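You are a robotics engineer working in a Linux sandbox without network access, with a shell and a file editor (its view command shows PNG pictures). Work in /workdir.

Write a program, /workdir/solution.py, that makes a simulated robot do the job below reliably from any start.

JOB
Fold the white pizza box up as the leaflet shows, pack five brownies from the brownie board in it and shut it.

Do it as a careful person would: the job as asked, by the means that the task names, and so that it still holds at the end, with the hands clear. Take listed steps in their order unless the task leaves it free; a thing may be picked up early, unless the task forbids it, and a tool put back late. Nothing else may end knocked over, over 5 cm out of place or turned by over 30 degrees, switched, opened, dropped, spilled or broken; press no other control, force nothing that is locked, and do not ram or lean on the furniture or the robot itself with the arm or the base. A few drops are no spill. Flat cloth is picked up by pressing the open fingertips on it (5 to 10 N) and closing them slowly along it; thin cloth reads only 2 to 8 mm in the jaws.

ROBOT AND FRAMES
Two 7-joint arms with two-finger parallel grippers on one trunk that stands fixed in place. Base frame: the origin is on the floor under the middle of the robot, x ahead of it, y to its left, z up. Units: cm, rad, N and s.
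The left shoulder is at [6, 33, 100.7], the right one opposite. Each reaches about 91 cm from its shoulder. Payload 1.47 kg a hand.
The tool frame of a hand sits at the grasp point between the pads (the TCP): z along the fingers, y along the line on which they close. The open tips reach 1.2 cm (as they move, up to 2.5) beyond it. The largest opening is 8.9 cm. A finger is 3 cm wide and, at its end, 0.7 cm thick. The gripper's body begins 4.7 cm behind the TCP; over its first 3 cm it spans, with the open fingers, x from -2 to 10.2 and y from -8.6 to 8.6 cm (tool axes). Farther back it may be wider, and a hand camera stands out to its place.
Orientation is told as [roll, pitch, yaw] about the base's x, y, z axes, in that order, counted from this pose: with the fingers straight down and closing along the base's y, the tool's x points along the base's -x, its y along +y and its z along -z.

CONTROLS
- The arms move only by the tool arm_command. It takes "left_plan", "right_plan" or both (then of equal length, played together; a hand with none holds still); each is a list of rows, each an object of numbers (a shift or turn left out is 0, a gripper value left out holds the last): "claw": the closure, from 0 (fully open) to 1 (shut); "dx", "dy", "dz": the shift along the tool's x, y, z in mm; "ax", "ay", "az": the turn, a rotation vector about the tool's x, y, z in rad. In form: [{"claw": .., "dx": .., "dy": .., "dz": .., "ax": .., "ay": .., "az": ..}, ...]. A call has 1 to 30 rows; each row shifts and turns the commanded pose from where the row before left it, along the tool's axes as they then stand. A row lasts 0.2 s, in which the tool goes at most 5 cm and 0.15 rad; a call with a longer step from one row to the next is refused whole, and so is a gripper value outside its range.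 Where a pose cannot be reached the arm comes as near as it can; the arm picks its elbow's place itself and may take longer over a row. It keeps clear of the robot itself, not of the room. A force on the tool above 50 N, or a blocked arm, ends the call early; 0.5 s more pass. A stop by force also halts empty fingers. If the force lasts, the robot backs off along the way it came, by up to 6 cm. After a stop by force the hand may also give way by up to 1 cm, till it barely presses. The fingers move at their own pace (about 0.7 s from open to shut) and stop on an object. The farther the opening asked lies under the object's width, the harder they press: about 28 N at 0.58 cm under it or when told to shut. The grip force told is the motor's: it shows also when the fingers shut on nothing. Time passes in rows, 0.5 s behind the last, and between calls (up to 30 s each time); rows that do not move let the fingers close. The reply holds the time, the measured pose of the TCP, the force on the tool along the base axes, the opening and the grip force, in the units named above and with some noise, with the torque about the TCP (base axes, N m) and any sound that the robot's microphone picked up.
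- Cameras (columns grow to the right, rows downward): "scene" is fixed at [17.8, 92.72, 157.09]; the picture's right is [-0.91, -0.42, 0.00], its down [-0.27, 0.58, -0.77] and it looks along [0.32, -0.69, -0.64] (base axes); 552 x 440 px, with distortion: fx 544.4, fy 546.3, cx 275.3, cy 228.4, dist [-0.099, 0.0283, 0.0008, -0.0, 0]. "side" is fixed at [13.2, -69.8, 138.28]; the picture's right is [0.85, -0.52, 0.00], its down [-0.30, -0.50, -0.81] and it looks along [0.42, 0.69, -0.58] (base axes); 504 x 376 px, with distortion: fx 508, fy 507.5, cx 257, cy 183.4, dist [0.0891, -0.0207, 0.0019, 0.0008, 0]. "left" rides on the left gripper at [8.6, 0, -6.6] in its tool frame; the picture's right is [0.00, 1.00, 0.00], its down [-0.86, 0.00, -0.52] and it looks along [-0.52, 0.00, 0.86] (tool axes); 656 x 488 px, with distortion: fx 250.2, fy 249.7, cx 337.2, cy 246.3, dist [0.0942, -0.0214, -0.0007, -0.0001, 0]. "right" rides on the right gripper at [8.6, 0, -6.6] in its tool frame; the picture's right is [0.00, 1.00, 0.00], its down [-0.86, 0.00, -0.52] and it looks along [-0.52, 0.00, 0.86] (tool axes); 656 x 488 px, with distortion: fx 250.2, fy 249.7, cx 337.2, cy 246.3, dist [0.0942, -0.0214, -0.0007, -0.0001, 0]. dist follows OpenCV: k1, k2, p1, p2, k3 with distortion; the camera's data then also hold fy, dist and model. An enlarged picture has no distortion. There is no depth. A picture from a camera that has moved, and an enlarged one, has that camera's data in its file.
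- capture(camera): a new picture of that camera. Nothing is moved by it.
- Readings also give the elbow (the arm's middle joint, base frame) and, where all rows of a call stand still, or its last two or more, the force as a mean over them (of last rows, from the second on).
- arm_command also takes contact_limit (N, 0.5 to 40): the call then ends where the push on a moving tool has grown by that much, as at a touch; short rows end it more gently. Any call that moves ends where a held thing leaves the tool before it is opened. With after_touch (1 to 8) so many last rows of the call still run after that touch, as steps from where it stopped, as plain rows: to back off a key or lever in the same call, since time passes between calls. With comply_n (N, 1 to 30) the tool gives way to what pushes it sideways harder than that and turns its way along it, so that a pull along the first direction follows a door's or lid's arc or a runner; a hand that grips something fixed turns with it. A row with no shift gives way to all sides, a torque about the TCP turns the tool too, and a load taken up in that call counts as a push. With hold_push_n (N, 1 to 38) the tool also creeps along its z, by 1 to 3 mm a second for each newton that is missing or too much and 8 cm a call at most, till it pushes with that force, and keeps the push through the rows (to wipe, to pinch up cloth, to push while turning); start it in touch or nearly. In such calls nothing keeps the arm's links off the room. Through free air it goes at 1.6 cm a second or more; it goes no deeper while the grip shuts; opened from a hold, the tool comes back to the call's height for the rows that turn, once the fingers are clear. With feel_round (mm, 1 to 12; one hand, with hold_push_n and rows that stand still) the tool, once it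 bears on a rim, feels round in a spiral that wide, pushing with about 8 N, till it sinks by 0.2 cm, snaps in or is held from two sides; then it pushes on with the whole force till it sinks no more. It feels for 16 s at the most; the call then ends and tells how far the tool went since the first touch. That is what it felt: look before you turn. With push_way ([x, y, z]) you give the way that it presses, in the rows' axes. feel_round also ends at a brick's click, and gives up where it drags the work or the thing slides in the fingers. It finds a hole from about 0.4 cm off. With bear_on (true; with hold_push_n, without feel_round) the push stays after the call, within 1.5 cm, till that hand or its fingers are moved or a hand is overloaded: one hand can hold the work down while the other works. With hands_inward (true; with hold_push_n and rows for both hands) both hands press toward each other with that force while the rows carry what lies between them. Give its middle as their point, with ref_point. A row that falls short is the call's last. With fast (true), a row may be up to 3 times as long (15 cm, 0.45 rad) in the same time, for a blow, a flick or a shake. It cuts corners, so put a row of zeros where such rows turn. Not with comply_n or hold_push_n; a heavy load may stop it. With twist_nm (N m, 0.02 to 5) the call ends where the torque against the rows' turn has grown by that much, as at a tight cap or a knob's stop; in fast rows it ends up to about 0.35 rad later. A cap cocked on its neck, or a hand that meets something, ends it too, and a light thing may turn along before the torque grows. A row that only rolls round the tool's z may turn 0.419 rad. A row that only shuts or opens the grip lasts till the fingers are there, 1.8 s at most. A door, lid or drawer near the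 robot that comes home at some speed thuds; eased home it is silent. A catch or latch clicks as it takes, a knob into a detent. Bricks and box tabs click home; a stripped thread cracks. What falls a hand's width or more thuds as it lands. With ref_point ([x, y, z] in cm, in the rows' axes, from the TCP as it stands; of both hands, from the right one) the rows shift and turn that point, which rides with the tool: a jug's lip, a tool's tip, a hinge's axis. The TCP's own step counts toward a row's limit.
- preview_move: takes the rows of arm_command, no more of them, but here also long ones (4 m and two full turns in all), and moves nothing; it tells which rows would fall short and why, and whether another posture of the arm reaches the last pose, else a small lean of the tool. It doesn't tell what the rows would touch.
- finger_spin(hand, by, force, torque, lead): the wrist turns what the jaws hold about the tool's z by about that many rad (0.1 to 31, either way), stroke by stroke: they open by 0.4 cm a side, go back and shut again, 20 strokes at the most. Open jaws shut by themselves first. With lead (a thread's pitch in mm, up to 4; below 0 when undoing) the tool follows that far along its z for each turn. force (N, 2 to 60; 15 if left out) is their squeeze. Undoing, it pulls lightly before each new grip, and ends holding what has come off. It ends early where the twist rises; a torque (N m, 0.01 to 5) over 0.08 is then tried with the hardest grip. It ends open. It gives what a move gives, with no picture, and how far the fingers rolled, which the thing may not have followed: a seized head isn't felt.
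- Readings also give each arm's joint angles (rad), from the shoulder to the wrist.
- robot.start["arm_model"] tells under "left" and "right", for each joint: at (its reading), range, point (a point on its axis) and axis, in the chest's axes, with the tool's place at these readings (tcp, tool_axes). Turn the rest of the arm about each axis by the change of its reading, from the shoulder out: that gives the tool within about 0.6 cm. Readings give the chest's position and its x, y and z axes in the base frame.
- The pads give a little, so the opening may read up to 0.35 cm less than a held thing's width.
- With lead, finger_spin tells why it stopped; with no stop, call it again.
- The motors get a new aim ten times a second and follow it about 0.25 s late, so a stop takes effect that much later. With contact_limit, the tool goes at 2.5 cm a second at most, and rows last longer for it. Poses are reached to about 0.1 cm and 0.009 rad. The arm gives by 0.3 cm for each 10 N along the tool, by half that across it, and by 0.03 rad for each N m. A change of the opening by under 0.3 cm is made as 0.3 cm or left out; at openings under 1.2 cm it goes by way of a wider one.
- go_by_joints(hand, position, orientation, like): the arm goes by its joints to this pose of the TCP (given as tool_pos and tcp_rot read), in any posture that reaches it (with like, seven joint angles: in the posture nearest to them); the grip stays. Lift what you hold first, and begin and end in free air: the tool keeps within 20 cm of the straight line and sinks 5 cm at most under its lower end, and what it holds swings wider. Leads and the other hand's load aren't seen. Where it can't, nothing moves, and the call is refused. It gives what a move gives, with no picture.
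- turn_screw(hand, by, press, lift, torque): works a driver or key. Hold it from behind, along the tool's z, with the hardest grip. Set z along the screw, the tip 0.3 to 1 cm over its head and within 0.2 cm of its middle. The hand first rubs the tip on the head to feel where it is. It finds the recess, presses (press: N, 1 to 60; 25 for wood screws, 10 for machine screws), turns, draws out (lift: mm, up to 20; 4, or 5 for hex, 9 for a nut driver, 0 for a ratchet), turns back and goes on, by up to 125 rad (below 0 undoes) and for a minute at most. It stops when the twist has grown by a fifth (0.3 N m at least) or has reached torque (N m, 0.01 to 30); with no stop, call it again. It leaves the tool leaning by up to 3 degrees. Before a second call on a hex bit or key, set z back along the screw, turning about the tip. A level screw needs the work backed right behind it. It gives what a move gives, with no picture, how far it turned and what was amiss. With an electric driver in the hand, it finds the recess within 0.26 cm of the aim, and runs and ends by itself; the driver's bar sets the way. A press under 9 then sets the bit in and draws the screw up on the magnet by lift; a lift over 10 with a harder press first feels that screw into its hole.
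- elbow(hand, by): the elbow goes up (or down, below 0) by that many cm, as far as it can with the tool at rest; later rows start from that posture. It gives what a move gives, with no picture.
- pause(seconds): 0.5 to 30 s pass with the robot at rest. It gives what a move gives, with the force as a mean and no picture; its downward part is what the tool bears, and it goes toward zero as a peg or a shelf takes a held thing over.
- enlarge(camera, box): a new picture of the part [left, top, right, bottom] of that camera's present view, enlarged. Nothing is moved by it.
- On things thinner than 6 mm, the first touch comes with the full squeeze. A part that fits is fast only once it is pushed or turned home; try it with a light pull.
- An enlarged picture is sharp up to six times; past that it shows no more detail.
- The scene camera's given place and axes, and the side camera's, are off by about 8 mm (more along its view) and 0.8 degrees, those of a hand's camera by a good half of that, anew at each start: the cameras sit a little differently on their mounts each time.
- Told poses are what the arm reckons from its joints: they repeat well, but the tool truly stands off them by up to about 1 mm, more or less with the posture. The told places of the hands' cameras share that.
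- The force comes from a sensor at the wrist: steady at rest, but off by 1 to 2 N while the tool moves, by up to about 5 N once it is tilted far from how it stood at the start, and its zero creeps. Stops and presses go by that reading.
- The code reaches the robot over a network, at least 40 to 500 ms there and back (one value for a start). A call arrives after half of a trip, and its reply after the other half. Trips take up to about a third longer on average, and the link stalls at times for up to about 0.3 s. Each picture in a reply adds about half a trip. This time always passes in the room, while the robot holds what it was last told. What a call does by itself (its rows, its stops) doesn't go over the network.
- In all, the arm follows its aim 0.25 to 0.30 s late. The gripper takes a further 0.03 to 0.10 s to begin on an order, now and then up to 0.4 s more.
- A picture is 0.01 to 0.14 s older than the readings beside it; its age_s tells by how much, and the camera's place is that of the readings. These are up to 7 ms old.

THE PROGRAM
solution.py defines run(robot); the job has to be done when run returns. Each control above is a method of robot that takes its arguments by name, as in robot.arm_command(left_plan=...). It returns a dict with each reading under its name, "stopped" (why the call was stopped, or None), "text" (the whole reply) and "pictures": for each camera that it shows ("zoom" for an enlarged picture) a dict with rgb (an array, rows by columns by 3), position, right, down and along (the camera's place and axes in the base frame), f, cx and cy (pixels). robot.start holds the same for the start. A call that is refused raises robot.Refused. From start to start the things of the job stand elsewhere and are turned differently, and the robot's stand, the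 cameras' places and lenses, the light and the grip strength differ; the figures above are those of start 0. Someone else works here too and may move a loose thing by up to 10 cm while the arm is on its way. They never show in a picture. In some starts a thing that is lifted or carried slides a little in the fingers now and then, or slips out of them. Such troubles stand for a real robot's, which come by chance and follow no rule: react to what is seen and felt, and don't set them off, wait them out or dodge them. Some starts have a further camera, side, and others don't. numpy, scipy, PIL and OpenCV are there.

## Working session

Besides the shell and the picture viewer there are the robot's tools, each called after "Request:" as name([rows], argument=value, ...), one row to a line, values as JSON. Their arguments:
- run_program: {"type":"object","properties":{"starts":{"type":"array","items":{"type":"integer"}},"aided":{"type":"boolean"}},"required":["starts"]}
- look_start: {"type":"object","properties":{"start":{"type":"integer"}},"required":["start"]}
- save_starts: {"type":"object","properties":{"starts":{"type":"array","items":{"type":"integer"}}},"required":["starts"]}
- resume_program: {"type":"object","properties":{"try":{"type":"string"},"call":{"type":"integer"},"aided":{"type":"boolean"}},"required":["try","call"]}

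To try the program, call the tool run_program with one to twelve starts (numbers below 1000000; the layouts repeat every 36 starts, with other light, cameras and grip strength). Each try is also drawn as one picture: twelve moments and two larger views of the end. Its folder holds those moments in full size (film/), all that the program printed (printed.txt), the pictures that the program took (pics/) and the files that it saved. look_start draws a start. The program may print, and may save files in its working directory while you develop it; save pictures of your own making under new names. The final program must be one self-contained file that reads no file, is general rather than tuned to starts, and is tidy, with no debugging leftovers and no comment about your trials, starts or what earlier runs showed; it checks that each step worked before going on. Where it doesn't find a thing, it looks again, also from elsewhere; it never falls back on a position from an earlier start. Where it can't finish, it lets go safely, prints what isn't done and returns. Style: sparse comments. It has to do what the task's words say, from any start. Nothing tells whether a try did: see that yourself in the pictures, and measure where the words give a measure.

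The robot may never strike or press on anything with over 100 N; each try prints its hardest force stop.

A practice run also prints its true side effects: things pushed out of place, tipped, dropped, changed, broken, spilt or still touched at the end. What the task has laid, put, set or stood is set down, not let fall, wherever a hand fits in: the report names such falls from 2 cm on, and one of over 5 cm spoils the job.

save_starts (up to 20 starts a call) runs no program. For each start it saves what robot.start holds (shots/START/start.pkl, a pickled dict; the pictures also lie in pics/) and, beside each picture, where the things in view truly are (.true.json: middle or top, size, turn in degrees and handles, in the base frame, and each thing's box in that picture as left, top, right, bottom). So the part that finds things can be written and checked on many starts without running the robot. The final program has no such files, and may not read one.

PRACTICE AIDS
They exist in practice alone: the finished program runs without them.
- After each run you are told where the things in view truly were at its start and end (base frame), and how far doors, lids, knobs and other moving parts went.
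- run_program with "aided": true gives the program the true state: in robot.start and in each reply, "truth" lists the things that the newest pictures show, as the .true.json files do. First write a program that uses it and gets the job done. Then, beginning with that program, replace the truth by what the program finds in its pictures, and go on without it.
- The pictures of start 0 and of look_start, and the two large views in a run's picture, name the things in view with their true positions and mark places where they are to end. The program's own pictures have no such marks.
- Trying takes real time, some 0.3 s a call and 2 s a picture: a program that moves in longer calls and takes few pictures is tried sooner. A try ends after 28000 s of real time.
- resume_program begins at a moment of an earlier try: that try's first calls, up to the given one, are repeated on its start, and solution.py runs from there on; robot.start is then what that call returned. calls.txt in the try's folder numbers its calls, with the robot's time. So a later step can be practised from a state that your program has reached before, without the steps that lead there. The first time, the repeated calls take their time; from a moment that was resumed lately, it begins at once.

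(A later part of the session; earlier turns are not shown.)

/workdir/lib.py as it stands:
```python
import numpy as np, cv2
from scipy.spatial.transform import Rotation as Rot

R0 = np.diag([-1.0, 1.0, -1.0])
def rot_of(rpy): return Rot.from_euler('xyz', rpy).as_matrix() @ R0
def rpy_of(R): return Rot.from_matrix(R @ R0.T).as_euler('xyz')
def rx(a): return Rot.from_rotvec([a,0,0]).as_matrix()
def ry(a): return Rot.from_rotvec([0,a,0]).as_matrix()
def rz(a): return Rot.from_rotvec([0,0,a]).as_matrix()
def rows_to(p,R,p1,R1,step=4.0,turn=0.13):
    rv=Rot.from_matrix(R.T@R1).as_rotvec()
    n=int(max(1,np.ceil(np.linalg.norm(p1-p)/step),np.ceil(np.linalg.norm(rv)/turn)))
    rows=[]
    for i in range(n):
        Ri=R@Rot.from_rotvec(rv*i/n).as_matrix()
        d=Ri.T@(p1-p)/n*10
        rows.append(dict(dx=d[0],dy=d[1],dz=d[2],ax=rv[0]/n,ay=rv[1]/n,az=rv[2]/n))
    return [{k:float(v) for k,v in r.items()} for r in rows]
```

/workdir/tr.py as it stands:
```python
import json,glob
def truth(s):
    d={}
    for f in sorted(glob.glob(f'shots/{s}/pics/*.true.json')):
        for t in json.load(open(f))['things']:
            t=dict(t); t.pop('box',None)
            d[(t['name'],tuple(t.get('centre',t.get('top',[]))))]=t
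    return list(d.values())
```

View /workdir/v/a.png

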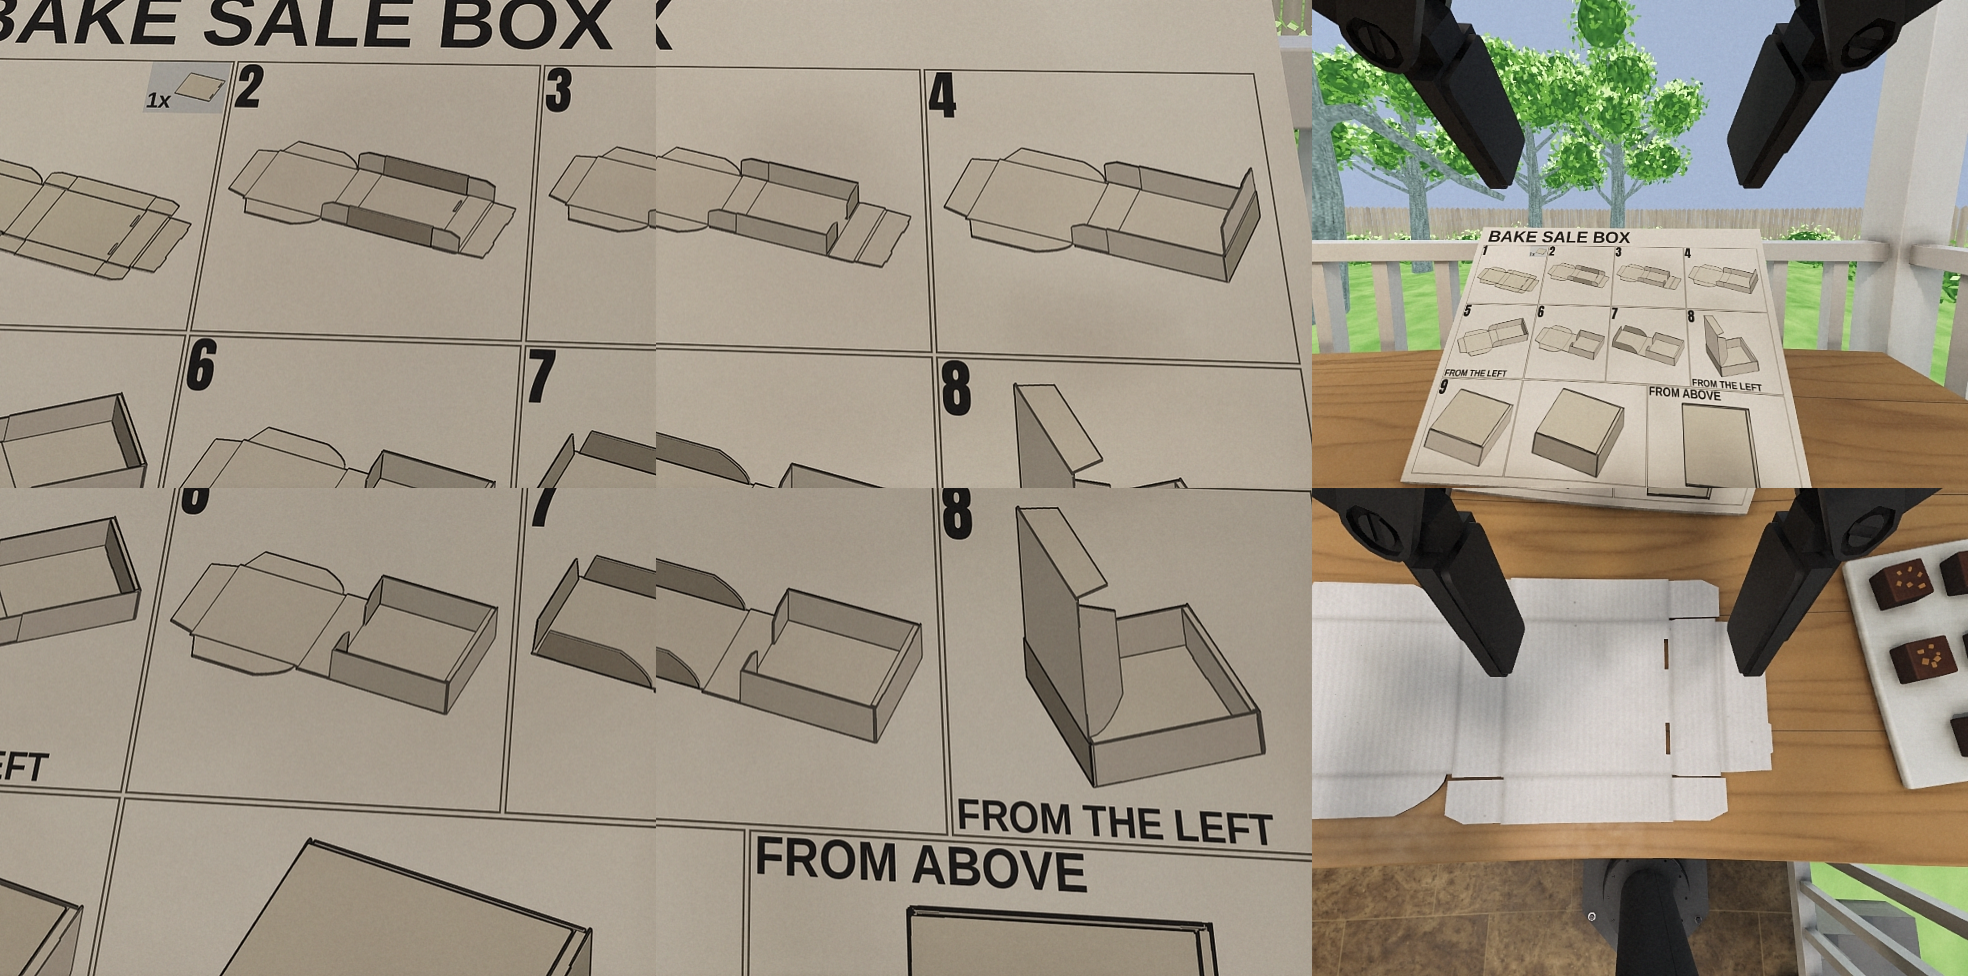

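```bash
cd /workdir; cat > cam.py <<'E'
import numpy as np,cv2,json
def load(f):
    c=json.load(open(f.replace('.png','.json')))
    c={k:(np.array(v) if isinstance(v,list) else v) for k,v in c.items()}
    c['rgb']=cv2.imread(f)[:,:,::-1].copy()
    return c
def project(c,P):
    d=np.asarray(P,float)-c['position']
    z=d@c['along']; z=np.where(z>1e-3,z,1e-3)
    x=d@c['right']/z;y=d@c['down']/z
    if 'dist' in c:
        k1,k2,p1,p2,k3=c['dist']; r2=np.minimum(x*x+y*y,3.5)
        g=1+k1*r2+k2*r2**2+k3*r2**3
        x,y=x*g+2*p1*x*y+p2*(r2+2*x*x),y*g+p1*(r2+2*y*y)+2*p2*x*y
    return np.stack([c['cx']+c['f']*x,c['cy']+c.get('fy',c['f'])*y],-1)
def rect(c,org,ex,ey,ur,vr,s):
    u=np.arange(ur[0],ur[1],1/s);v=np.arange(vr[0],vr[1],1/s)
    P=np.array(org)+u[None,:,None]*np.array(ex)+v[:,None,None]*np.array(ey)
    m=project(c,P).astype(np.float32)
    return cv2.remap(c['rgb'],m[...,0],m[...,1],cv2.INTER_CUBIC)
E
python3 - <<'E'
from cam import *
out=[]
for f,ur in (('010',(-23,-5)),('013',(-14,14)),('017',(8,39))):
    c=load(f'runs/004_start24/pics/{f}_zoom.png')
    if f=='013': continue
    s=36
    im=rect(c,[52.1,10,74.28],[0,1,0],[1,0,0],ur,(-15.5,15.5),s).copy()
    for u in range(ur[0],ur[1]):
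        x=int((u-ur[0])*s); cv2.putText(im,str(u),(x-6,12),0,0.4,(0,0,255),1)
        for v in range(-15,16):
            y=int((v+15.5)*s); cv2.circle(im,(x,y),1,(255,0,0),-1)
            if u==ur[0]: cv2.putText(im,str(v),(2,y+4),0,0.4,(0,0,255),1)
    out.append(im)
cv2.imwrite('v/a.png',np.hstack(out)[:,:,::-1])
from tr import *
import numpy as np
acc={}
for s in range(36):
    T=truth(s); b=[t for t in T if t['name'].endswith('box')][0]
    ax=[t for t in T if t['name'].endswith(('front wall','back wall'))][0]['axis']
    a=np.radians(b['yaw']); 
    R=np.array([[np.cos(a),-np.sin(a),0],[np.sin(a),np.cos(a),0],[0,0,1]])
    for t in T:
        if 'pivot' in t:
            acc.setdefault(t['name'],[]).append(np.r_[R.T@(np.array(t['centre'])-b['centre']),R.T@(np.array(t['pivot'])-b['centre']),R.T@t['axis'],t['shut_open']])
for k,v in sorted(acc.items()): print(k[16:],len(v),np.round(np.mean(v,0),2))
E
```

```text
back wall 36 [-1.000e-02  1.223e+01 -0.000e+00  0.000e+00  9.660e+00 -0.000e+00
  1.000e+00  0.000e+00  0.000e+00  9.000e+01  0.000e+00]
front wall 32 [ 3.000e-02 -1.223e+01  0.000e+00  2.000e-02 -9.660e+00  0.000e+00
 -1.000e+00 -0.000e+00  0.000e+00  9.000e+01  0.000e+00]
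inner wall 25 [ 2.000e-02 -1.795e+01 -4.000e-02  2.000e-02 -1.543e+01  0.000e+00
 -1.000e+00 -0.000e+00  0.000e+00  9.000e+01  0.000e+00]
left back ear 35 [-1.171e+01  1.217e+01 -1.000e-02 -1.178e+01  9.310e+00 -1.000e-02
  1.000e+00  0.000e+00  0.000e+00  9.000e+01  0.000e+00]
left front ear 34 [-11.67 -12.27   0.   -11.76  -9.33   0.    -1.    -0.     0.    90.
   0.  ]
left lid wing 21 [-1.075e+01  2.426e+01 -4.000e-02 -8.730e+00  2.393e+01 -3.000e-02
 -0.000e+00  1.000e+00  0.000e+00  9.000e+01  0.000e+00]
left side 36 [-1.171e+01 -2.000e-02 -0.000e+00 -9.140e+00 -1.000e-02 -0.000e+00
 -0.000e+00  1.000e+00  0.000e+00  9.000e+01  0.000e+00]
lid 14 [-1.000e-02  2.393e+01 -3.000e-02 -1.000e-02  1.477e+01 -3.000e-02
  1.000e+00  0.000e+00  0.000e+00  9.000e+01  0.000e+00]
lid flap 2 [ 2.300e-01  3.519e+01 -5.000e-02  2.300e-01  3.310e+01 -5.000e-02
  1.000e+00 -1.000e-02  0.000e+00  9.000e+01  0.000e+00]
right back ear 11 [ 1.170e+01  1.218e+01 -1.000e-02  1.178e+01  9.330e+00  0.000e+00
  1.000e+00  0.000e+00  0.000e+00  9.000e+01  0.000e+00]
right front ear 4 [ 11.72 -12.26   0.    11.75  -9.35   0.    -1.    -0.     0.    90.
   0.  ]
right lid wing 3 [10.75 24.24  0.    8.71 23.9   0.   -0.   -1.    0.   90.    0.  ]
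right side 22 [ 1.172e+01  1.000e-02 -0.000e+00  9.180e+00  1.000e-02  0.000e+00
  0.000e+00 -1.000e+00  0.000e+00  9.000e+01  0.000e+00]
wall top 29 [ 2.000e-02 -1.511e+01  0.000e+00  3.000e-02 -1.476e+01  0.000e+00
 -1.000e+00 -0.000e+00  0.000e+00  9.000e+01  0.000e+00]
```

View /workdir/v/a.png

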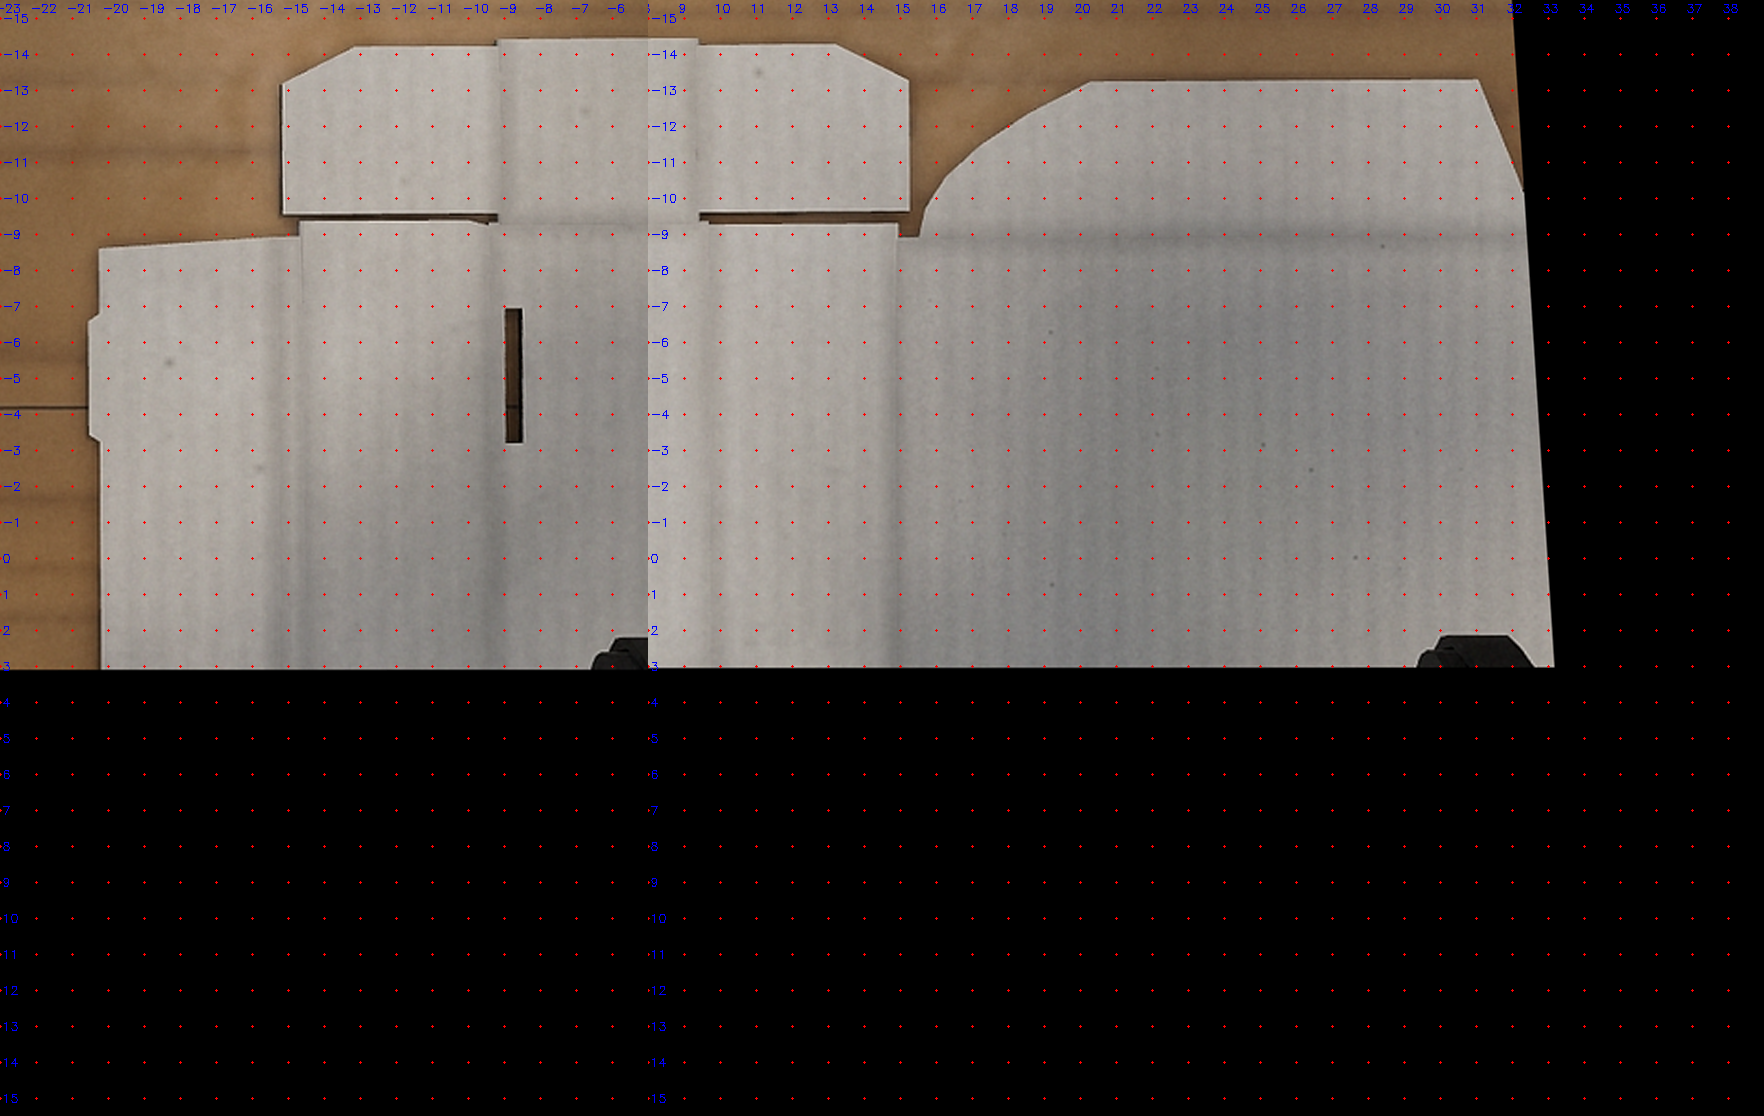

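```bash
cd /workdir
cat lib.py > solution.py; cat >> solution.py <<'E'
def go(robot,S,**t):
    rows={h:rows_to(*S[h],np.array(v[0],float),v[1]) for h,v in t.items()}
    n=max(len(r) for r in rows.values())
    for h in rows: rows[h]+= [{}]*(n-len(rows[h]))
    r=robot.arm_command(**{h+'_plan':v for h,v in rows.items()})
    for h,v in t.items(): S[h]=(np.array(r[h+'_tool_pos']),rot_of(r[h+'_tcp_rot'])); print(h,S[h][0],v[0],r[h+'_tcp_rot'],r['stopped'])
    return r
def run(robot):
    s=robot.start
    S={h:(np.array(s[h+'_tool_pos']),rot_of(s[h+'_tcp_rot'])) for h in ('left','right')}
    # right hand hangs at (45,-20,95); left camera looks along -y
    go(robot,S,right=([45,-22,98],R0),left=([45,12,112],rz(-1.57)@ry(-1.0)@R0))
    for yaw in (0,1.57):
        go(robot,S,right=([45,-22,98],rz(yaw)@R0))
        for c in (0,0.5,1):
            r=robot.arm_command(right_plan=[dict(claw=c)]*4); print(r['right_width'],r['right_tool_pos'])
            if yaw==0 and c>0: continue
            robot.enlarge(camera='left',box=[220,100,460,340])
    robot.capture(camera='left')
E
```

```text
(no output)
```

Request:
run_program(starts=[24])

```text
start 24: the program ran to its end; ended at 20 s after 14 calls; force stops 0; side effects: none; picture: runs/005_start24/film.png
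truly, at the start (base frame, cm): white pizza box middle [52.1, 10.0, 74.1], turned 0.0 degrees; brownie middle [64.8, -31.1, 75.9], turned 97.0 degrees; white pizza box inside top [52.1, 10.1, 74.3], turned 0.0 degrees; brownie middle [63.6, -23.8, 75.9], turned 105.0 degrees; brownie middle [56.5, -32.5, 75.9], turned 96.0 degrees; brownie middle [47.5, -30.3, 75.9], turned 100.0 degrees; brownie middle [55.2, -25.2, 75.9], turned 102.0 degrees; white pizza box left side middle [40.4, 9.9, 74.1], turned to 0.0 degrees (shut 90.0, open 0.0); white pizza box left back ear middle [40.4, 22.1, 74.1], turned to 0.0 degrees (shut 90.0, open 0.0); white pizza box left front ear middle [40.5, -2.3, 74.1], turned to -0.0 degrees (shut 90.0, open 0.0); white pizza box back wall middle [52.1, 22.2, 74.1], turned to -0.0 degrees (shut 90.0, open 0.0); white pizza box front wall middle [52.2, -2.3, 74.1], turned to -0.0 degrees (shut 90.0, open 0.0); white pizza box wall top middle [52.2, -5.1, 74.1], turned to -0.0 degrees (shut 90.0, open 0.0); white pizza box right side middle [63.8, 10.0, 74.1], turned to 0.0 degrees (shut 90.0, open 0.0); white pizza box inner wall middle [52.2, -8.0, 74.1], turned to 0.0 degrees (shut 90.0, open 0.0); white pizza box right back ear middle [63.8, 22.2, 74.1], turned to 0.0 degrees (shut 90.0, open 0.0)
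truly, at the end (base frame, cm): white pizza box middle [52.1, 10.0, 74.1], turned 0.0 degrees; brownie middle [64.8, -31.1, 75.9], turned 97.0 degrees; white pizza box inside top [52.1, 10.1, 74.3], turned 0.0 degrees; brownie middle [63.6, -23.8, 75.9], turned 105.0 degrees; brownie middle [56.5, -32.5, 75.9], turned 96.0 degrees; brownie middle [47.5, -30.3, 75.9], turned 100.0 degrees; brownie middle [55.2, -25.2, 75.9], turned 102.0 degrees; brownie board middle [55.8, -28.8, 74.5], turned 100.0 degrees; white pizza box inner wall middle [52.2, -8.0, 74.1], turned to 0.0 degrees (shut 90.0, open 0.0); white pizza box wall top middle [52.2, -5.1, 74.1], turned to -0.0 degrees (shut 90.0, open 0.0); white pizza box left front ear middle [40.5, -2.3, 74.1], turned to -0.0 degrees (shut 90.0, open 0.0); white pizza box front wall middle [52.2, -2.3, 74.1], turned to -0.0 degrees (shut 90.0, open 0.0); white pizza box left side middle [40.4, 9.9, 74.1], turned to 0.0 degrees (shut 90.0, open 0.0); white pizza box right front ear middle [63.9, -2.2, 74.1], turned to -0.0 degrees (shut 90.0, open 0.0); white pizza box left back ear middle [40.4, 22.1, 74.1], turned to 0.0 degrees (shut 90.0, open 0.0); white pizza box back wall middle [52.1, 22.2, 74.1], turned to -0.0 degrees (shut 90.0, open 0.0)
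truly, parts that move: white pizza box left side turns from 90 (shut) to 0 (open) degrees: 0 at the start, 0 to 0 on the way, 0 at the end; white pizza box left back ear turns from 90 (shut) to 0 (open) degrees: 0 at the start, 0 to 0 on the way, 0 at the end; white pizza box left front ear turns from 90 (shut) to 0 (open) degrees: -0 at the start, -0 to -0 on the way, -0 at the end; white pizza box back wall turns from 90 (shut) to 0 (open) degrees: -0 at the start, -0 to -0 on the way, -0 at the end; white pizza box front wall turns from 90 (shut) to 0 (open) degrees: -0 at the start, -0 to -0 on the way, -0 at the end; white pizza box wall top turns from 90 (shut) to 0 (open) degrees: -0 at the start, -0 to -0 on the way, -0 at the end; white pizza box right side turns from 90 (shut) to 0 (open) degrees: 0 at the start, 0 to 0 on the way, 0 at the end; white pizza box inner wall turns from 90 (shut) to 0 (open) degrees: 0 at the start, 0 to 0 on the way, 0 at the end
right [ 44.98 -21.98  97.98] [45, -22, 98] [0.0, 0.0, -0.002] None
left [ 44.95  11.82 109.67] [45, 12, 112] [-0.173, -0.839, -1.174] None
right [ 44.97 -21.98  97.98] [45, -22, 98] [0.0, 0.0, -0.002] None
8.9 [44.97, -21.98, 97.98]
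4.45 [45.04, -22.01, 97.99]
0.0 [45.04, -22.02, 97.99]
right [ 45.01 -22.01  98.04] [45, -22, 98] [0.0, 0.002, 1.578] None
8.9 [45.0, -22.02, 98.03]
4.45 [45.0, -22.02, 98.03]
0.0 [45.0, -22.02, 98.03]
```

```bash
cd /workdir; python3 - <<'E'
from cam import *
import glob
fs=[f for f in sorted(glob.glob('runs/005_start24/pics/*zoom.png'))]
out=[]
for i,f in enumerate(fs):
    c=load(f); s=20
    im=rect(c,[45,-22,98],[1,0,0],[0,0,-1],(-15,9),(-22,4),s).copy()
    for u in range(-14,9,2):
        x=int((u+15)*s); cv2.putText(im,str(u),(x-6,12),0,0.35,(0,0,255),1)
        for v in range(-22,4,2):
            y=int((v+22)*s); cv2.circle(im,(x,y),1,(255,0,0),-1)
            if u==-14: cv2.putText(im,str(v),(2,y+4),0,0.35,(0,0,255),1)
    out.append(im); print(c['position'])
cv2.imwrite('v/a.png',np.hstack(out)[:,:,::-1])
E
```

```text
[ 41.93  22.05 107.64]
[ 41.93  22.04 107.64]
[ 41.93  22.04 107.64]
[ 41.93  22.04 107.64]
```

View /workdir/v/a.png

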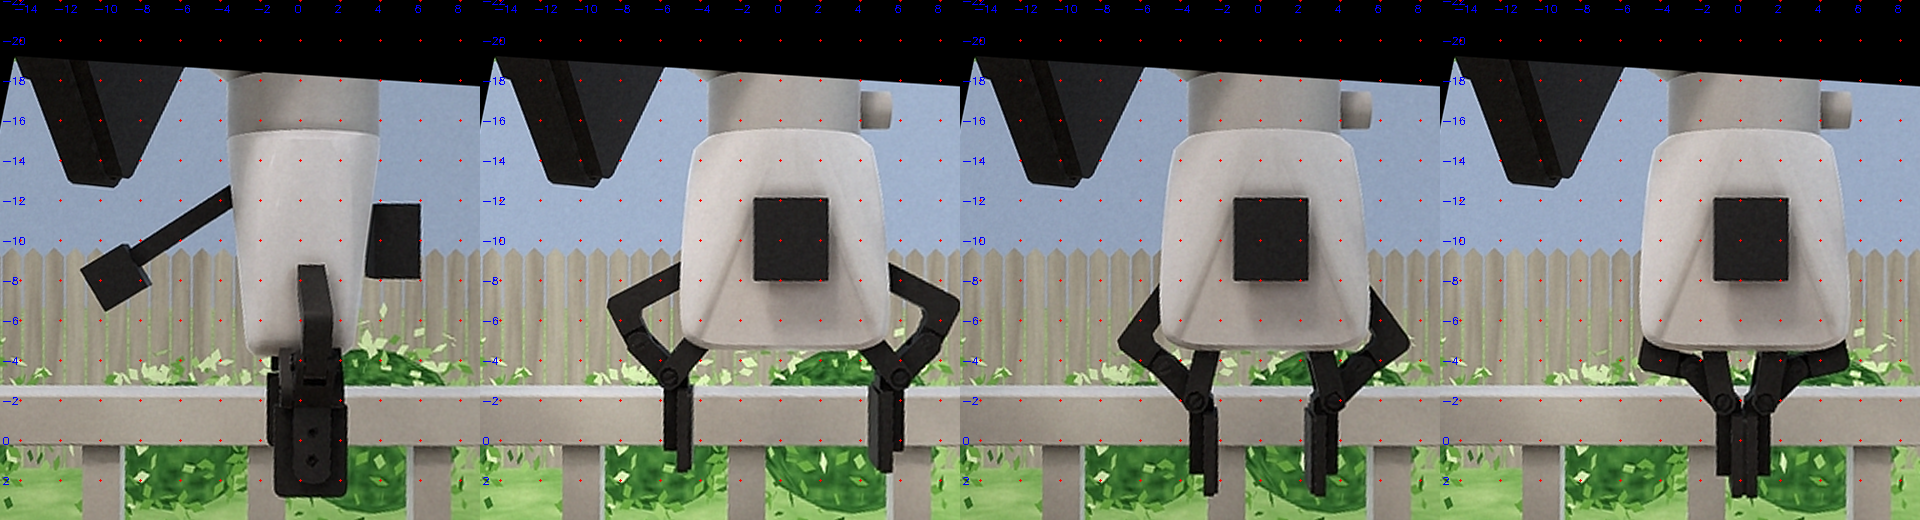

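```bash
cd /workdir
cat > lib.py <<'E'
import numpy as np, cv2
from scipy.spatial.transform import Rotation as Rot

R0 = np.diag([-1.0, 1.0, -1.0])
D = np.radians
def rot_of(rpy): return Rot.from_euler('xyz', rpy).as_matrix() @ R0
def rpy_of(R): return Rot.from_matrix(R @ R0.T).as_euler('xyz')
def rx(a): return Rot.from_rotvec([D(a),0,0]).as_matrix()
def ry(a): return Rot.from_rotvec([0,D(a),0]).as_matrix()
def rz(a): return Rot.from_rotvec([0,0,D(a)]).as_matrix()
def V(*a): return np.array(a,float)
def tip_z(w): return 2.5+1.13*(np.sqrt(30.25-(w/2-1)**2)-5.41)
def project(c,P):
    d=np.asarray(P,float)-c['position']
    z=d@c['along']; z=np.where(z>1e-3,z,1e-3)
    x=d@c['right']/z;y=d@c['down']/z
    if 'dist' in c:
        k1,k2,p1,p2,k3=c['dist']; r2=np.minimum(x*x+y*y,3.5)
        g=1+k1*r2+k2*r2**2+k3*r2**3
        x,y=x*g+2*p1*x*y+p2*(r2+2*x*x),y*g+p1*(r2+2*y*y)+2*p2*x*y
    return np.stack([c['cx']+c['f']*x,c['cy']+c.get('fy',c['f'])*y],-1)
class Rig:
    def __init__(s,robot):
        s.robot=robot; s.r=robot.start; s.cmd={}; s.cams=dict(robot.start.get('pictures',{})); s.truth={}; s.n=0
        s.note(robot.start)
        for h in ('left','right'): s.cmd[h]=s.pose(h)
        s.o=V(0,0,74); s.B=np.eye(3)
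    def note(s,r):
        for t in r.get('truth',[]) or []: s.truth[t['name'].replace('white pizza box ','')]=t
    def boxframe(s):
        b=s.truth['white pizza box']; s.o=V(*b['centre'][:2],74); s.B=rz(b['yaw'])
    def pose(s,h): return np.array(s.r[h+'_tool_pos'],float),rot_of(s.r[h+'_tcp_rot'])
    def force(s,h): return s.B.T@np.array(s.r[h+'_force'])
    def at(s,P,R,pt=(0,0,2.5)):
        R=s.B@R
        return s.o+s.B@np.asarray(P,float)-R@np.asarray(pt,float),R
    def where(s,h,pt=(0,0,2.5)):
        p,R=s.pose(h); return s.B.T@(p+R@np.asarray(pt,float)-s.o)
    def move(s,left=None,right=None,step=4.0,turn=0.13,claw=None,hold=0,**kw):
        way={h:(w if isinstance(w,list) else [w]) for h,w in (('left',left),('right',right)) if w is not None}
        m=max(len(w) for w in way.values())
        rows={h:[] for h in way}; cur={h:s.cmd[h] for h in way}
        for i in range(m):
            tg={h:w[min(i,len(w)-1)] for h,w in way.items()}
            rv={h:Rot.from_matrix(cur[h][1].T@tg[h][1]).as_rotvec() for h in way}
            n=int(max(1,*[np.ceil(np.linalg.norm(tg[h][0]-cur[h][0])/step-1e-6) for h in way],*[np.ceil(np.linalg.norm(rv[h])/turn) for h in way]))
            for h in way:
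                for k in range(n):
                    d=(cur[h][1]@Rot.from_rotvec(rv[h]*k/n).as_matrix()).T@(tg[h][0]-cur[h][0])/n*10
                    rows[h].append(dict(zip(('dx','dy','dz','ax','ay','az'),map(float,[*d,*rv[h]/n]))))
                cur[h]=tg[h]
        for h in way:
            rows[h]+=[{'dx':0.0} for _ in range(hold)]
            if claw and h in claw: rows[h][0]['claw']=claw[h]
        n=len(rows[next(iter(way))])
        for i in range(0,n,30):
            s.r=s.robot.arm_command(**{h+'_plan':v[i:i+30] for h,v in rows.items()},**kw); s.n+=1
            if s.r['stopped']: break
        for h in way:
            s.cmd[h]=cur[h] if not (s.r['stopped'] or 'hold_push_n' in kw or 'comply_n' in kw) else s.pose(h)
        s.log(way,cur)
        return s.r['stopped']
    def log(s,way,cur):
        print(f"[{s.n}] t={s.r['time']}",*[f"{h[0]}: tip {s.where(h).round(2)} err {(s.B.T@(s.pose(h)[0]-cur[h][0])).round(2)} {np.degrees(Rot.from_matrix(s.pose(h)[1].T@cur[h][1]).magnitude()):.1f} F {s.force(h).round(1)} w {s.r[h+'_width']}" for h in way],s.r['stopped'] or '',*[l for l in s.r['text'].split('\n') if 'sound' in l or 'hear' in l])
    def grip(s,h,w,rows=1):
        s.r=s.robot.arm_command(**{h+'_plan':[{'claw':float(1-w/8.9)}]*rows}); s.n+=1
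    def press(s,h,n,rows=5,**kw):
        return s.move(**{h:s.cmd[h]},hold=rows,hold_push_n=n,**kw)
    def snap(s,tag,cam='scene',P=(0,0,3),r=22):
        c=s.cams.get(cam)
        if cam in ('scene','side') and c is not None:
            W=s.o+s.B@np.asarray(P,float); u=project(c,W); k=c['f']*r/np.linalg.norm(W-c['position'])
            H,Wd=c['rgb'].shape[:2]
            q=s.robot.enlarge(camera=cam,box=[int(max(0,u[0]-k)),int(max(0,u[1]-k*.78)),int(min(Wd,u[0]+k)),int(min(H,u[1]+k*.78))]); im=q['pictures']['zoom']['rgb']
        else:
            q=s.robot.capture(camera=cam); im=q['pictures'][cam]['rgb']; s.cams[cam]=q['pictures'][cam]
            if cam in ('scene','side'): s.n+=1; return s.snap(tag,cam,P,r)
        s.n+=1; s.note(q)
        cv2.imwrite(f'snap_{s.n:03d}_{tag}.png',np.ascontiguousarray(im[:,:,::-1]))
        T=q.get('truth') or []
        print(f'[{s.n}] SNAP',tag,{t['name'][16:]:t['now'] for t in T if 'now' in t and abs(t['now'])>0.5},[(t['centre'],t['yaw'],t['tilt']) for t in T if t['name']=='white pizza box'])
E
cat > show.py <<'E'
import sys,glob,cv2,numpy as np,os
d=sorted(glob.glob('runs/*'),key=os.path.getmtime)[-1] if len(sys.argv)<2 or sys.argv[1]=='-' else glob.glob('runs/'+sys.argv[1]+'*')[0]
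fs=sorted(glob.glob(d+'/**/snap_*.png',recursive=True))
if len(sys.argv)>2: fs=[fs[int(i)] for i in sys.argv[2].split(',')] if ':' not in sys.argv[2] else eval('fs['+sys.argv[2]+']')
W=int(sys.argv[3]) if len(sys.argv)>3 else 400; H=int(W*.78); nc=min(len(fs),1600//W)
ims=[]
for f in fs:
    im=cv2.resize(cv2.imread(f),(W,H),interpolation=cv2.INTER_AREA); cv2.putText(im,os.path.basename(f)[5:-4],(3,14),0,0.5,(0,0,255),1); ims.append(im)
while len(ims)%nc: ims.append(ims[0]*0)
cv2.imwrite('v/a.png',np.vstack([np.hstack(ims[i:i+nc]) for i in range(0,len(ims),nc)]))
print(d,len(fs))
E
cat > e.py <<'E'
def run(robot):
    np.set_printoptions(suppress=True)
    g=Rig(robot); g.boxframe()
    RL=rx(-25)@R0
    RR=rx(0)@rz(90)@R0
    g.move(left=g.at((2,5,12),RL),right=g.at((-15.6,-5,12),RR),claw={'left':1,'right':1})
    g.move(left=g.at((2,5,1.5),RL),right=g.at((-15.6,-5,1.0),RR))
    g.move(left=g.at((2,5,0),RL),step=.3,contact_limit=3)
    g.move(left=g.cmd['left'],hold=2)
    g.press('left',15,bear_on=True)
    g.move(right=g.at((-15.6,-5,-.5),RR),step=.2,contact_limit=3)
    g.move(right=g.cmd['right'],hold=2)
    z=g.where('right')[2]
    g.move(right=g.at((-15.6,-5,z+.06),RR),hold=2)
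    g.move(right=g.at((-14.5,-5,z+.06),RR),step=.1,contact_limit=3)
    g.move(right=g.cmd['right'],hold=2)
    g.snap('touch',cam='side',P=(-8,-3,3))
    x=g.where('right')[0]; L=-x-.65-9.15-0.05
    print('L',L)
    for a in (5,10,20,30,45):
        g.move(right=g.at((-9.15-.65-L*np.cos(D(a))-.15*np.sin(D(a)),-5,z+.06+L*np.sin(D(a))),RR),step=.3,hold=2)
        g.snap(f'a{a}',cam='side',P=(-8,-3,3))
    g.move(right=g.at((-17,-5,4),RR),step=.5)
    g.snap('rel',cam='side',P=(-8,-3,3))
    print(g.r['text'])
E
cat lib.py e.py > solution.py
```

```text
(no output)
```

Request:
run_program(starts=[24], aided=true)

```text
start 24: the program ran to its end; ended at 32 s after 23 calls; force stops 0; side effects: sale box is still touched; picture: runs/006_start24/film.png
truly, at the start (base frame, cm): white pizza box middle [52.1, 10.0, 74.1], turned 0.0 degrees; brownie middle [64.8, -31.1, 75.9], turned 97.0 degrees; white pizza box inside top [52.1, 10.1, 74.3], turned 0.0 degrees; brownie middle [63.6, -23.8, 75.9], turned 105.0 degrees; brownie middle [56.5, -32.5, 75.9], turned 96.0 degrees; brownie middle [47.5, -30.3, 75.9], turned 100.0 degrees; brownie middle [55.2, -25.2, 75.9], turned 102.0 degrees; white pizza box left side middle [40.4, 9.9, 74.1], turned to 0.0 degrees (shut 90.0, open 0.0); white pizza box left back ear middle [40.4, 22.1, 74.1], turned to 0.0 degrees (shut 90.0, open 0.0); white pizza box left front ear middle [40.5, -2.3, 74.1], turned to -0.0 degrees (shut 90.0, open 0.0); white pizza box back wall middle [52.1, 22.2, 74.1], turned to -0.0 degrees (shut 90.0, open 0.0); white pizza box front wall middle [52.2, -2.3, 74.1], turned to -0.0 degrees (shut 90.0, open 0.0); white pizza box wall top middle [52.2, -5.1, 74.1],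 turned to -0.0 degrees (shut 90.0, open 0.0); white pizza box right side middle [63.8, 10.0, 74.1], turned to 0.0 degrees (shut 90.0, open 0.0); white pizza box inner wall middle [52.2, -8.0, 74.1], turned to 0.0 degrees (shut 90.0, open 0.0); white pizza box right back ear middle [63.8, 22.2, 74.1], turned to 0.0 degrees (shut 90.0, open 0.0)
truly, at the end (base frame, cm): white pizza box middle [52.4, 9.7, 74.1], turned 0.0 degrees; brownie middle [64.8, -31.1, 75.9], turned 97.0 degrees; white pizza box inside top [52.4, 9.8, 74.3], turned 0.0 degrees; brownie middle [63.6, -23.8, 75.9], turned 105.0 degrees; brownie middle [56.5, -32.5, 75.9], turned 96.0 degrees; brownie middle [47.5, -30.3, 75.9], turned 100.0 degrees; brownie middle [55.2, -25.2, 75.9], turned 102.0 degrees; white pizza box back wall middle [52.3, 21.9, 74.2], turned to 0.0 degrees (shut 90.0, open 0.0); white pizza box left side middle [40.6, 9.6, 74.1], turned to 0.0 degrees (shut 90.0, open 0.0); white pizza box left front ear middle [40.7, -2.6, 74.2], turned to 0.0 degrees (shut 90.0, open 0.0); white pizza box right back ear middle [64.0, 21.9, 74.2], turned to 0.0 degrees (shut 90.0, open 0.0); white pizza box right side middle [64.1, 9.7, 74.2], turned to 0.0 degrees (shut 90.0, open 0.0); white pizza box left back ear middle [40.6, 21.8, 74.2], turned to 0.0 degrees (shut 90.0, open 0.0); white pizza box lid middle [52.3, 33.6, 74.2], turned to -0.0 degrees (shut 90.0, open 0.0); white pizza box front wall middle [52.4, -2.6, 74.2], turned to -0.0 degrees (shut 90.0, open 0.0); white pizza box right lid wing middle [63.0, 34.0, 74.2], turned to 0.0 degrees (shut 90.0, open 0.0)
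truly, parts that move: white pizza box left side turns from 90 (shut) to 0 (open) degrees: 0 at the start, 0 to 0 on the way, 0 at the end; white pizza box left back ear turns from 90 (shut) to 0 (open) degrees: 0 at the start, 0 to 0 on the way, 0 at the end; white pizza box left front ear turns from 90 (shut) to 0 (open) degrees: -0 at the start, -0 to -0 on the way, 0 at the end; white pizza box back wall turns from 90 (shut) to 0 (open) degrees: -0 at the start, -0 to -0 on the way, 0 at the end; white pizza box front wall turns from 90 (shut) to 0 (open) degrees: -0 at the start, -0 to -0 on the way, -0 at the end; white pizza box wall top turns from 90 (shut) to 0 (open) degrees: -0 at the start, -0 to -0 on the way, -0 at the end; white pizza box right side turns from 90 (shut) to 0 (open) degrees: 0 at the start, 0 to 0 on the way, 0 at the end; white pizza box inner wall turns from 90 (shut) to 0 (open) degrees: 0 at the start, 0 to 0 on the way, 0 at the end
 F [-2.1  4.8 14.6] w 0.0 
[6] t=13.4 r: tip [-15.67  -5.11  -0.06] err [-0.07 -0.11  0.44] 0.1 F [0.  0.  0.2] w 0.0 stopped in row 7 (right hand): the force on the tool changed by as much as was asked; the commanded pose now lies on the row's line, as far along as the tool got
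[7] t=14.6 r: tip [-15.67  -5.11  -0.05] err [0.   0.   0.01] 0.0 F [-0.1  0.1  0. ] w 0.0 
[8] t=15.9 r: tip [-15.62  -4.91  -0.06] err [-0.02  0.09 -0.07] 0.1 F [ 0.1  0.  -0.1] w 0.0 
[9] t=19.1 r: tip [-14.5   -4.92   0.12] err [0.   0.08 0.11] 0.1 F [-1.  -0.4  2.3] w 0.0 stopped in row 11 (right hand): the force on the tool changed by as much as was asked; the commanded pose now lies on the row's line, as far along as the tool got
[10] t=20.3 r: tip [-14.5   -4.92   0.12] err [0. 0. 0.] 0.0 F [-1.  -0.3  2.4] w 0.0 
[11] SNAP touch {} [([52.3, 9.7, 74.1], 0.0, 0)]
L 4.649998981634661
[12] t=21.9 r: tip [-14.45  -4.99   0.29] err [-0.    0.01 -0.13] 0.1 F [-0.1  0.  -0.1] w 0.0 
[13] SNAP a5 {} [([52.3, 9.7, 74.1], 0.0, 0)]
[14] t=23.6 r: tip [-14.42  -5.02   0.73] err [-0.01 -0.02 -0.09] 0.1 F [ 0.   0.2 -0.1] w 0.0 
[15] SNAP a10 {} [([52.4, 9.7, 74.1], 0.0, 0)]
[16] t=25.4 r: tip [-14.33  -5.01   1.49] err [-0.11 -0.01 -0.11] 0.1 F [ 0.   0.  -0.2] w 0.0 
[17] SNAP a20 {} [([52.4, 9.7, 74.1], 0.0, 0)]
[18] t=27.2 r: tip [-13.95  -5.     2.18] err [-0.05  0.   -0.16] 0.1 F [ 0.1  0.  -0.2] w 0.0 
[19] SNAP a30 {} [([52.4, 9.7, 74.1], 0.0, 0)]
[20] t=29.3 r: tip [-13.27  -5.03   3.15] err [-0.08 -0.03 -0.15] 0.1 F [ 0.1  0.1 -0.2] w 0.0 
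[21] SNAP a45 {} [([52.4, 9.7, 74.1], 0.0, 0)]
[22] t=31.7 r: tip [-17.09  -4.99   3.9 ] err [-0.09  0.01 -0.1 ] 0.1 F [0.1 0.4 0.2] w 0.0 
[23] SNAP rel {} [([52.4, 9.7, 74.1], 0.0, 0)]
time: 31.7
left_tool_pos: [54.33, 15.78, 76.54]
left_tcp_rot: [-0.44, -0.007, 0.005]
left_force: [-0.6, 3.9, 15.6]
left_still pressing with: 15
left_moment: [-0.05, 0.26, -0.11]
left_width: 0.0
left_grip_force: 18.1
left_joint angles: [2.19, -1.08, -1.951, 2.11, -0.916, 0.677, -2.409]
left_elbow: [25.49, 52.01, 112.79]
right_tool_pos: [35.01, 5.01, 80.4]
right_tcp_rot: [0.0, 0.002, 1.571]
right_force: [0.1, 0.4, 0.2]
right_moment: [-0.04, 0.03, 0.0]
right_width: 0.0
right_grip_force: 17.4
right_joint angles: [-1.162, -0.6, 2.03, 2.155, 0.744, 0.845, 1.97]
right_elbow: [3.0, -14.21, 123.61]
right joints allow a turn about the tool's z of: [1.222, -5.411]
chest position: [-0.03, 0.0, 100.7]
chest axes: [[1.0, 0.0, 0.0003], [0.0, 1.0, 0.0], [-0.0003, 0.0, 1.0]]
```

```bash
cd /workdir; head -8 runs/006*/printed.txt | cut -c1-250; python3 show.py - 0,2,4,5
```

```text
[1] t=4.9 l: tip [ 2.    5.   12.01] err [0.   0.   0.01] 0.1 F [ 1.   0.1 -0.9] w 0.0 r: tip [-15.64  -4.97  11.89] err [-0.04  0.04 -0.11] 0.3 F [ 0.3 -0.6 -0.1] w 0.0 
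[2] t=6.3 l: tip [1.96 5.05 1.5 ] err [-0.04  0.05  0.  ] 0.2 F [ 1.2 -0.2 -0.9] w 0.0 r: tip [-15.64  -5.08   0.86] err [-0.04 -0.07 -0.14] 0.3 F [0.  0.  0.1] w 0.0 
[3] t=8.2 l: tip [2.01 5.02 0.41] err [0.01 0.02 0.41] 0.2 F [ 1.   0.  -0.1] w 0.0 stopped in row 5 (left hand): the force on the tool changed by as much as was asked; the commanded pose now lies on the row's line, as far along as the tool got
[4] t=9.4 l: tip [2.01 5.02 0.41] err [0. 0. 0.] 0.0 F [ 1.2 -0.1 -0.4] w 0.0 
[5] t=11.3 l: tip [2.18 4.83 0.3 ] err [ 0.16 -0.19 -0.12] 0.3 F [-2.1  4.8 14.6] w 0.0 
[6] t=13.4 r: tip [-15.67  -5.11  -0.06] err [-0.07 -0.11  0.44] 0.1 F [0.  0.  0.2] w 0.0 stopped in row 7 (right hand): the force on the tool changed by as much as was asked; the commanded pose now lies on the row's line, as far along as the tool g
[7] t=14.6 r: tip [-15.67  -5.11  -0.05] err [0.   0.   0.01] 0.0 F [-0.1  0.1  0. ] w 0.0 
[8] t=15.9 r: tip [-15.62  -4.91  -0.06] err [-0.02  0.09 -0.07] 0.1 F [ 0.1  0.  -0.1] w 0.0 
runs/006_start24 4
```

View /workdir/v/a.png

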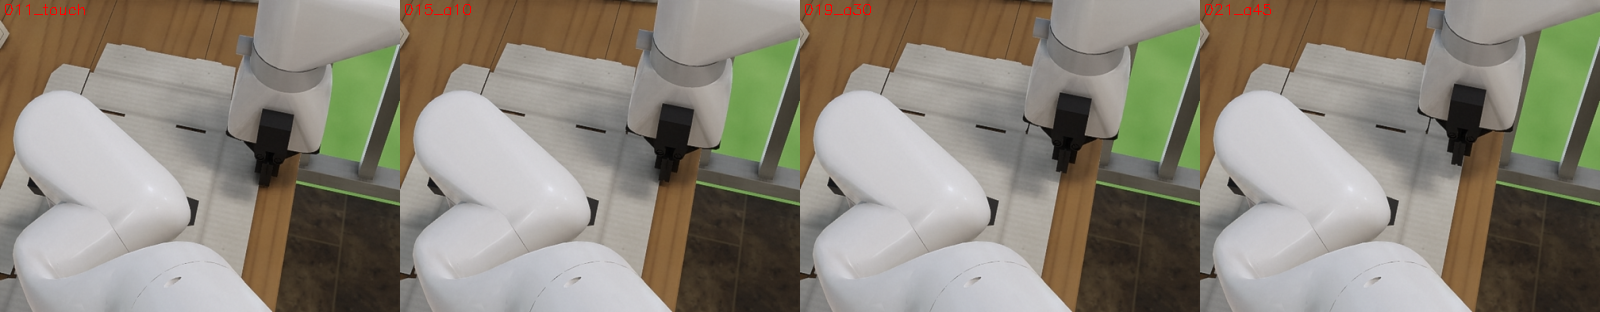

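```bash
cd /workdir; python3 - <<'E'
s=open('lib.py').read()
s=s.replace("class Rig:","""_LOG=[]
def log(*a):
    with open('log.txt','a') as f: print(*a,file=f)
class Rig:""")
s=s.replace('print(f"[{s.n}] t=','log(f"[{s.n}] t=').replace("print(f'[{s.n}] SNAP'","log(f'[{s.n}] SNAP'")
s=s.replace("s.r['stopped'] or '',","(s.r['stopped'] or '')[:70],")
s=s.replace("""        else:
            q=s.robot.capture""","""        elif box is not None:
            q=s.robot.enlarge(camera=cam,box=box); im=q['pictures']['zoom']['rgb'][::-1,::-1]
        else:
            q=s.robot.capture""").replace("P=(0,0,3),r=22):","P=(0,0,3),r=22,box=None):")
open('lib.py','w').write(s)
E
cat > e.py <<'E'
def run(robot):
    np.set_printoptions(suppress=True)
    g=Rig(robot); g.boxframe()
    RL=rx(-25)@R0
    RR=rx(0)@rz(90)@R0
    g.move(left=g.at((2,5,12),RL),right=g.at((-15.6,-5,12),RR),claw={'left':1,'right':1})
    g.move(left=g.at((2,5,1.5),RL),right=g.at((-15.6,-5,1.0),RR))
    g.move(left=g.at((2,5,0.3),RL),step=.3)
    g.move(left=g.at((2,5,-0.3),RL),step=.3,hold=2)
    for z in (.3,.1,0,-.1,-.2,-.3,-0.05):
        g.move(right=g.at((-15.6,-5,z),RR),hold=3)
    B=[290,225,385,295]
    g.snap('a',cam='right',box=B)
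    for x in (-15.2,-15,-14.9,-14.8,-14.7,-14.6,-14.5,-14.4):
        g.move(right=g.at((x,-5,-.05),RR),hold=3)
        if x in (-14.9,-14.7,-14.5): g.snap(f'x{x}',cam='right',box=B)
    g.move(right=g.at((-15.6,-5,.5),RR))
    for z in (.6,.4,.3,.2,.1,0):
        g.move(right=g.at((-12,-5,z),RR),hold=3)
E
cat lib.py e.py > solution.py
```

```text
(no output)
```

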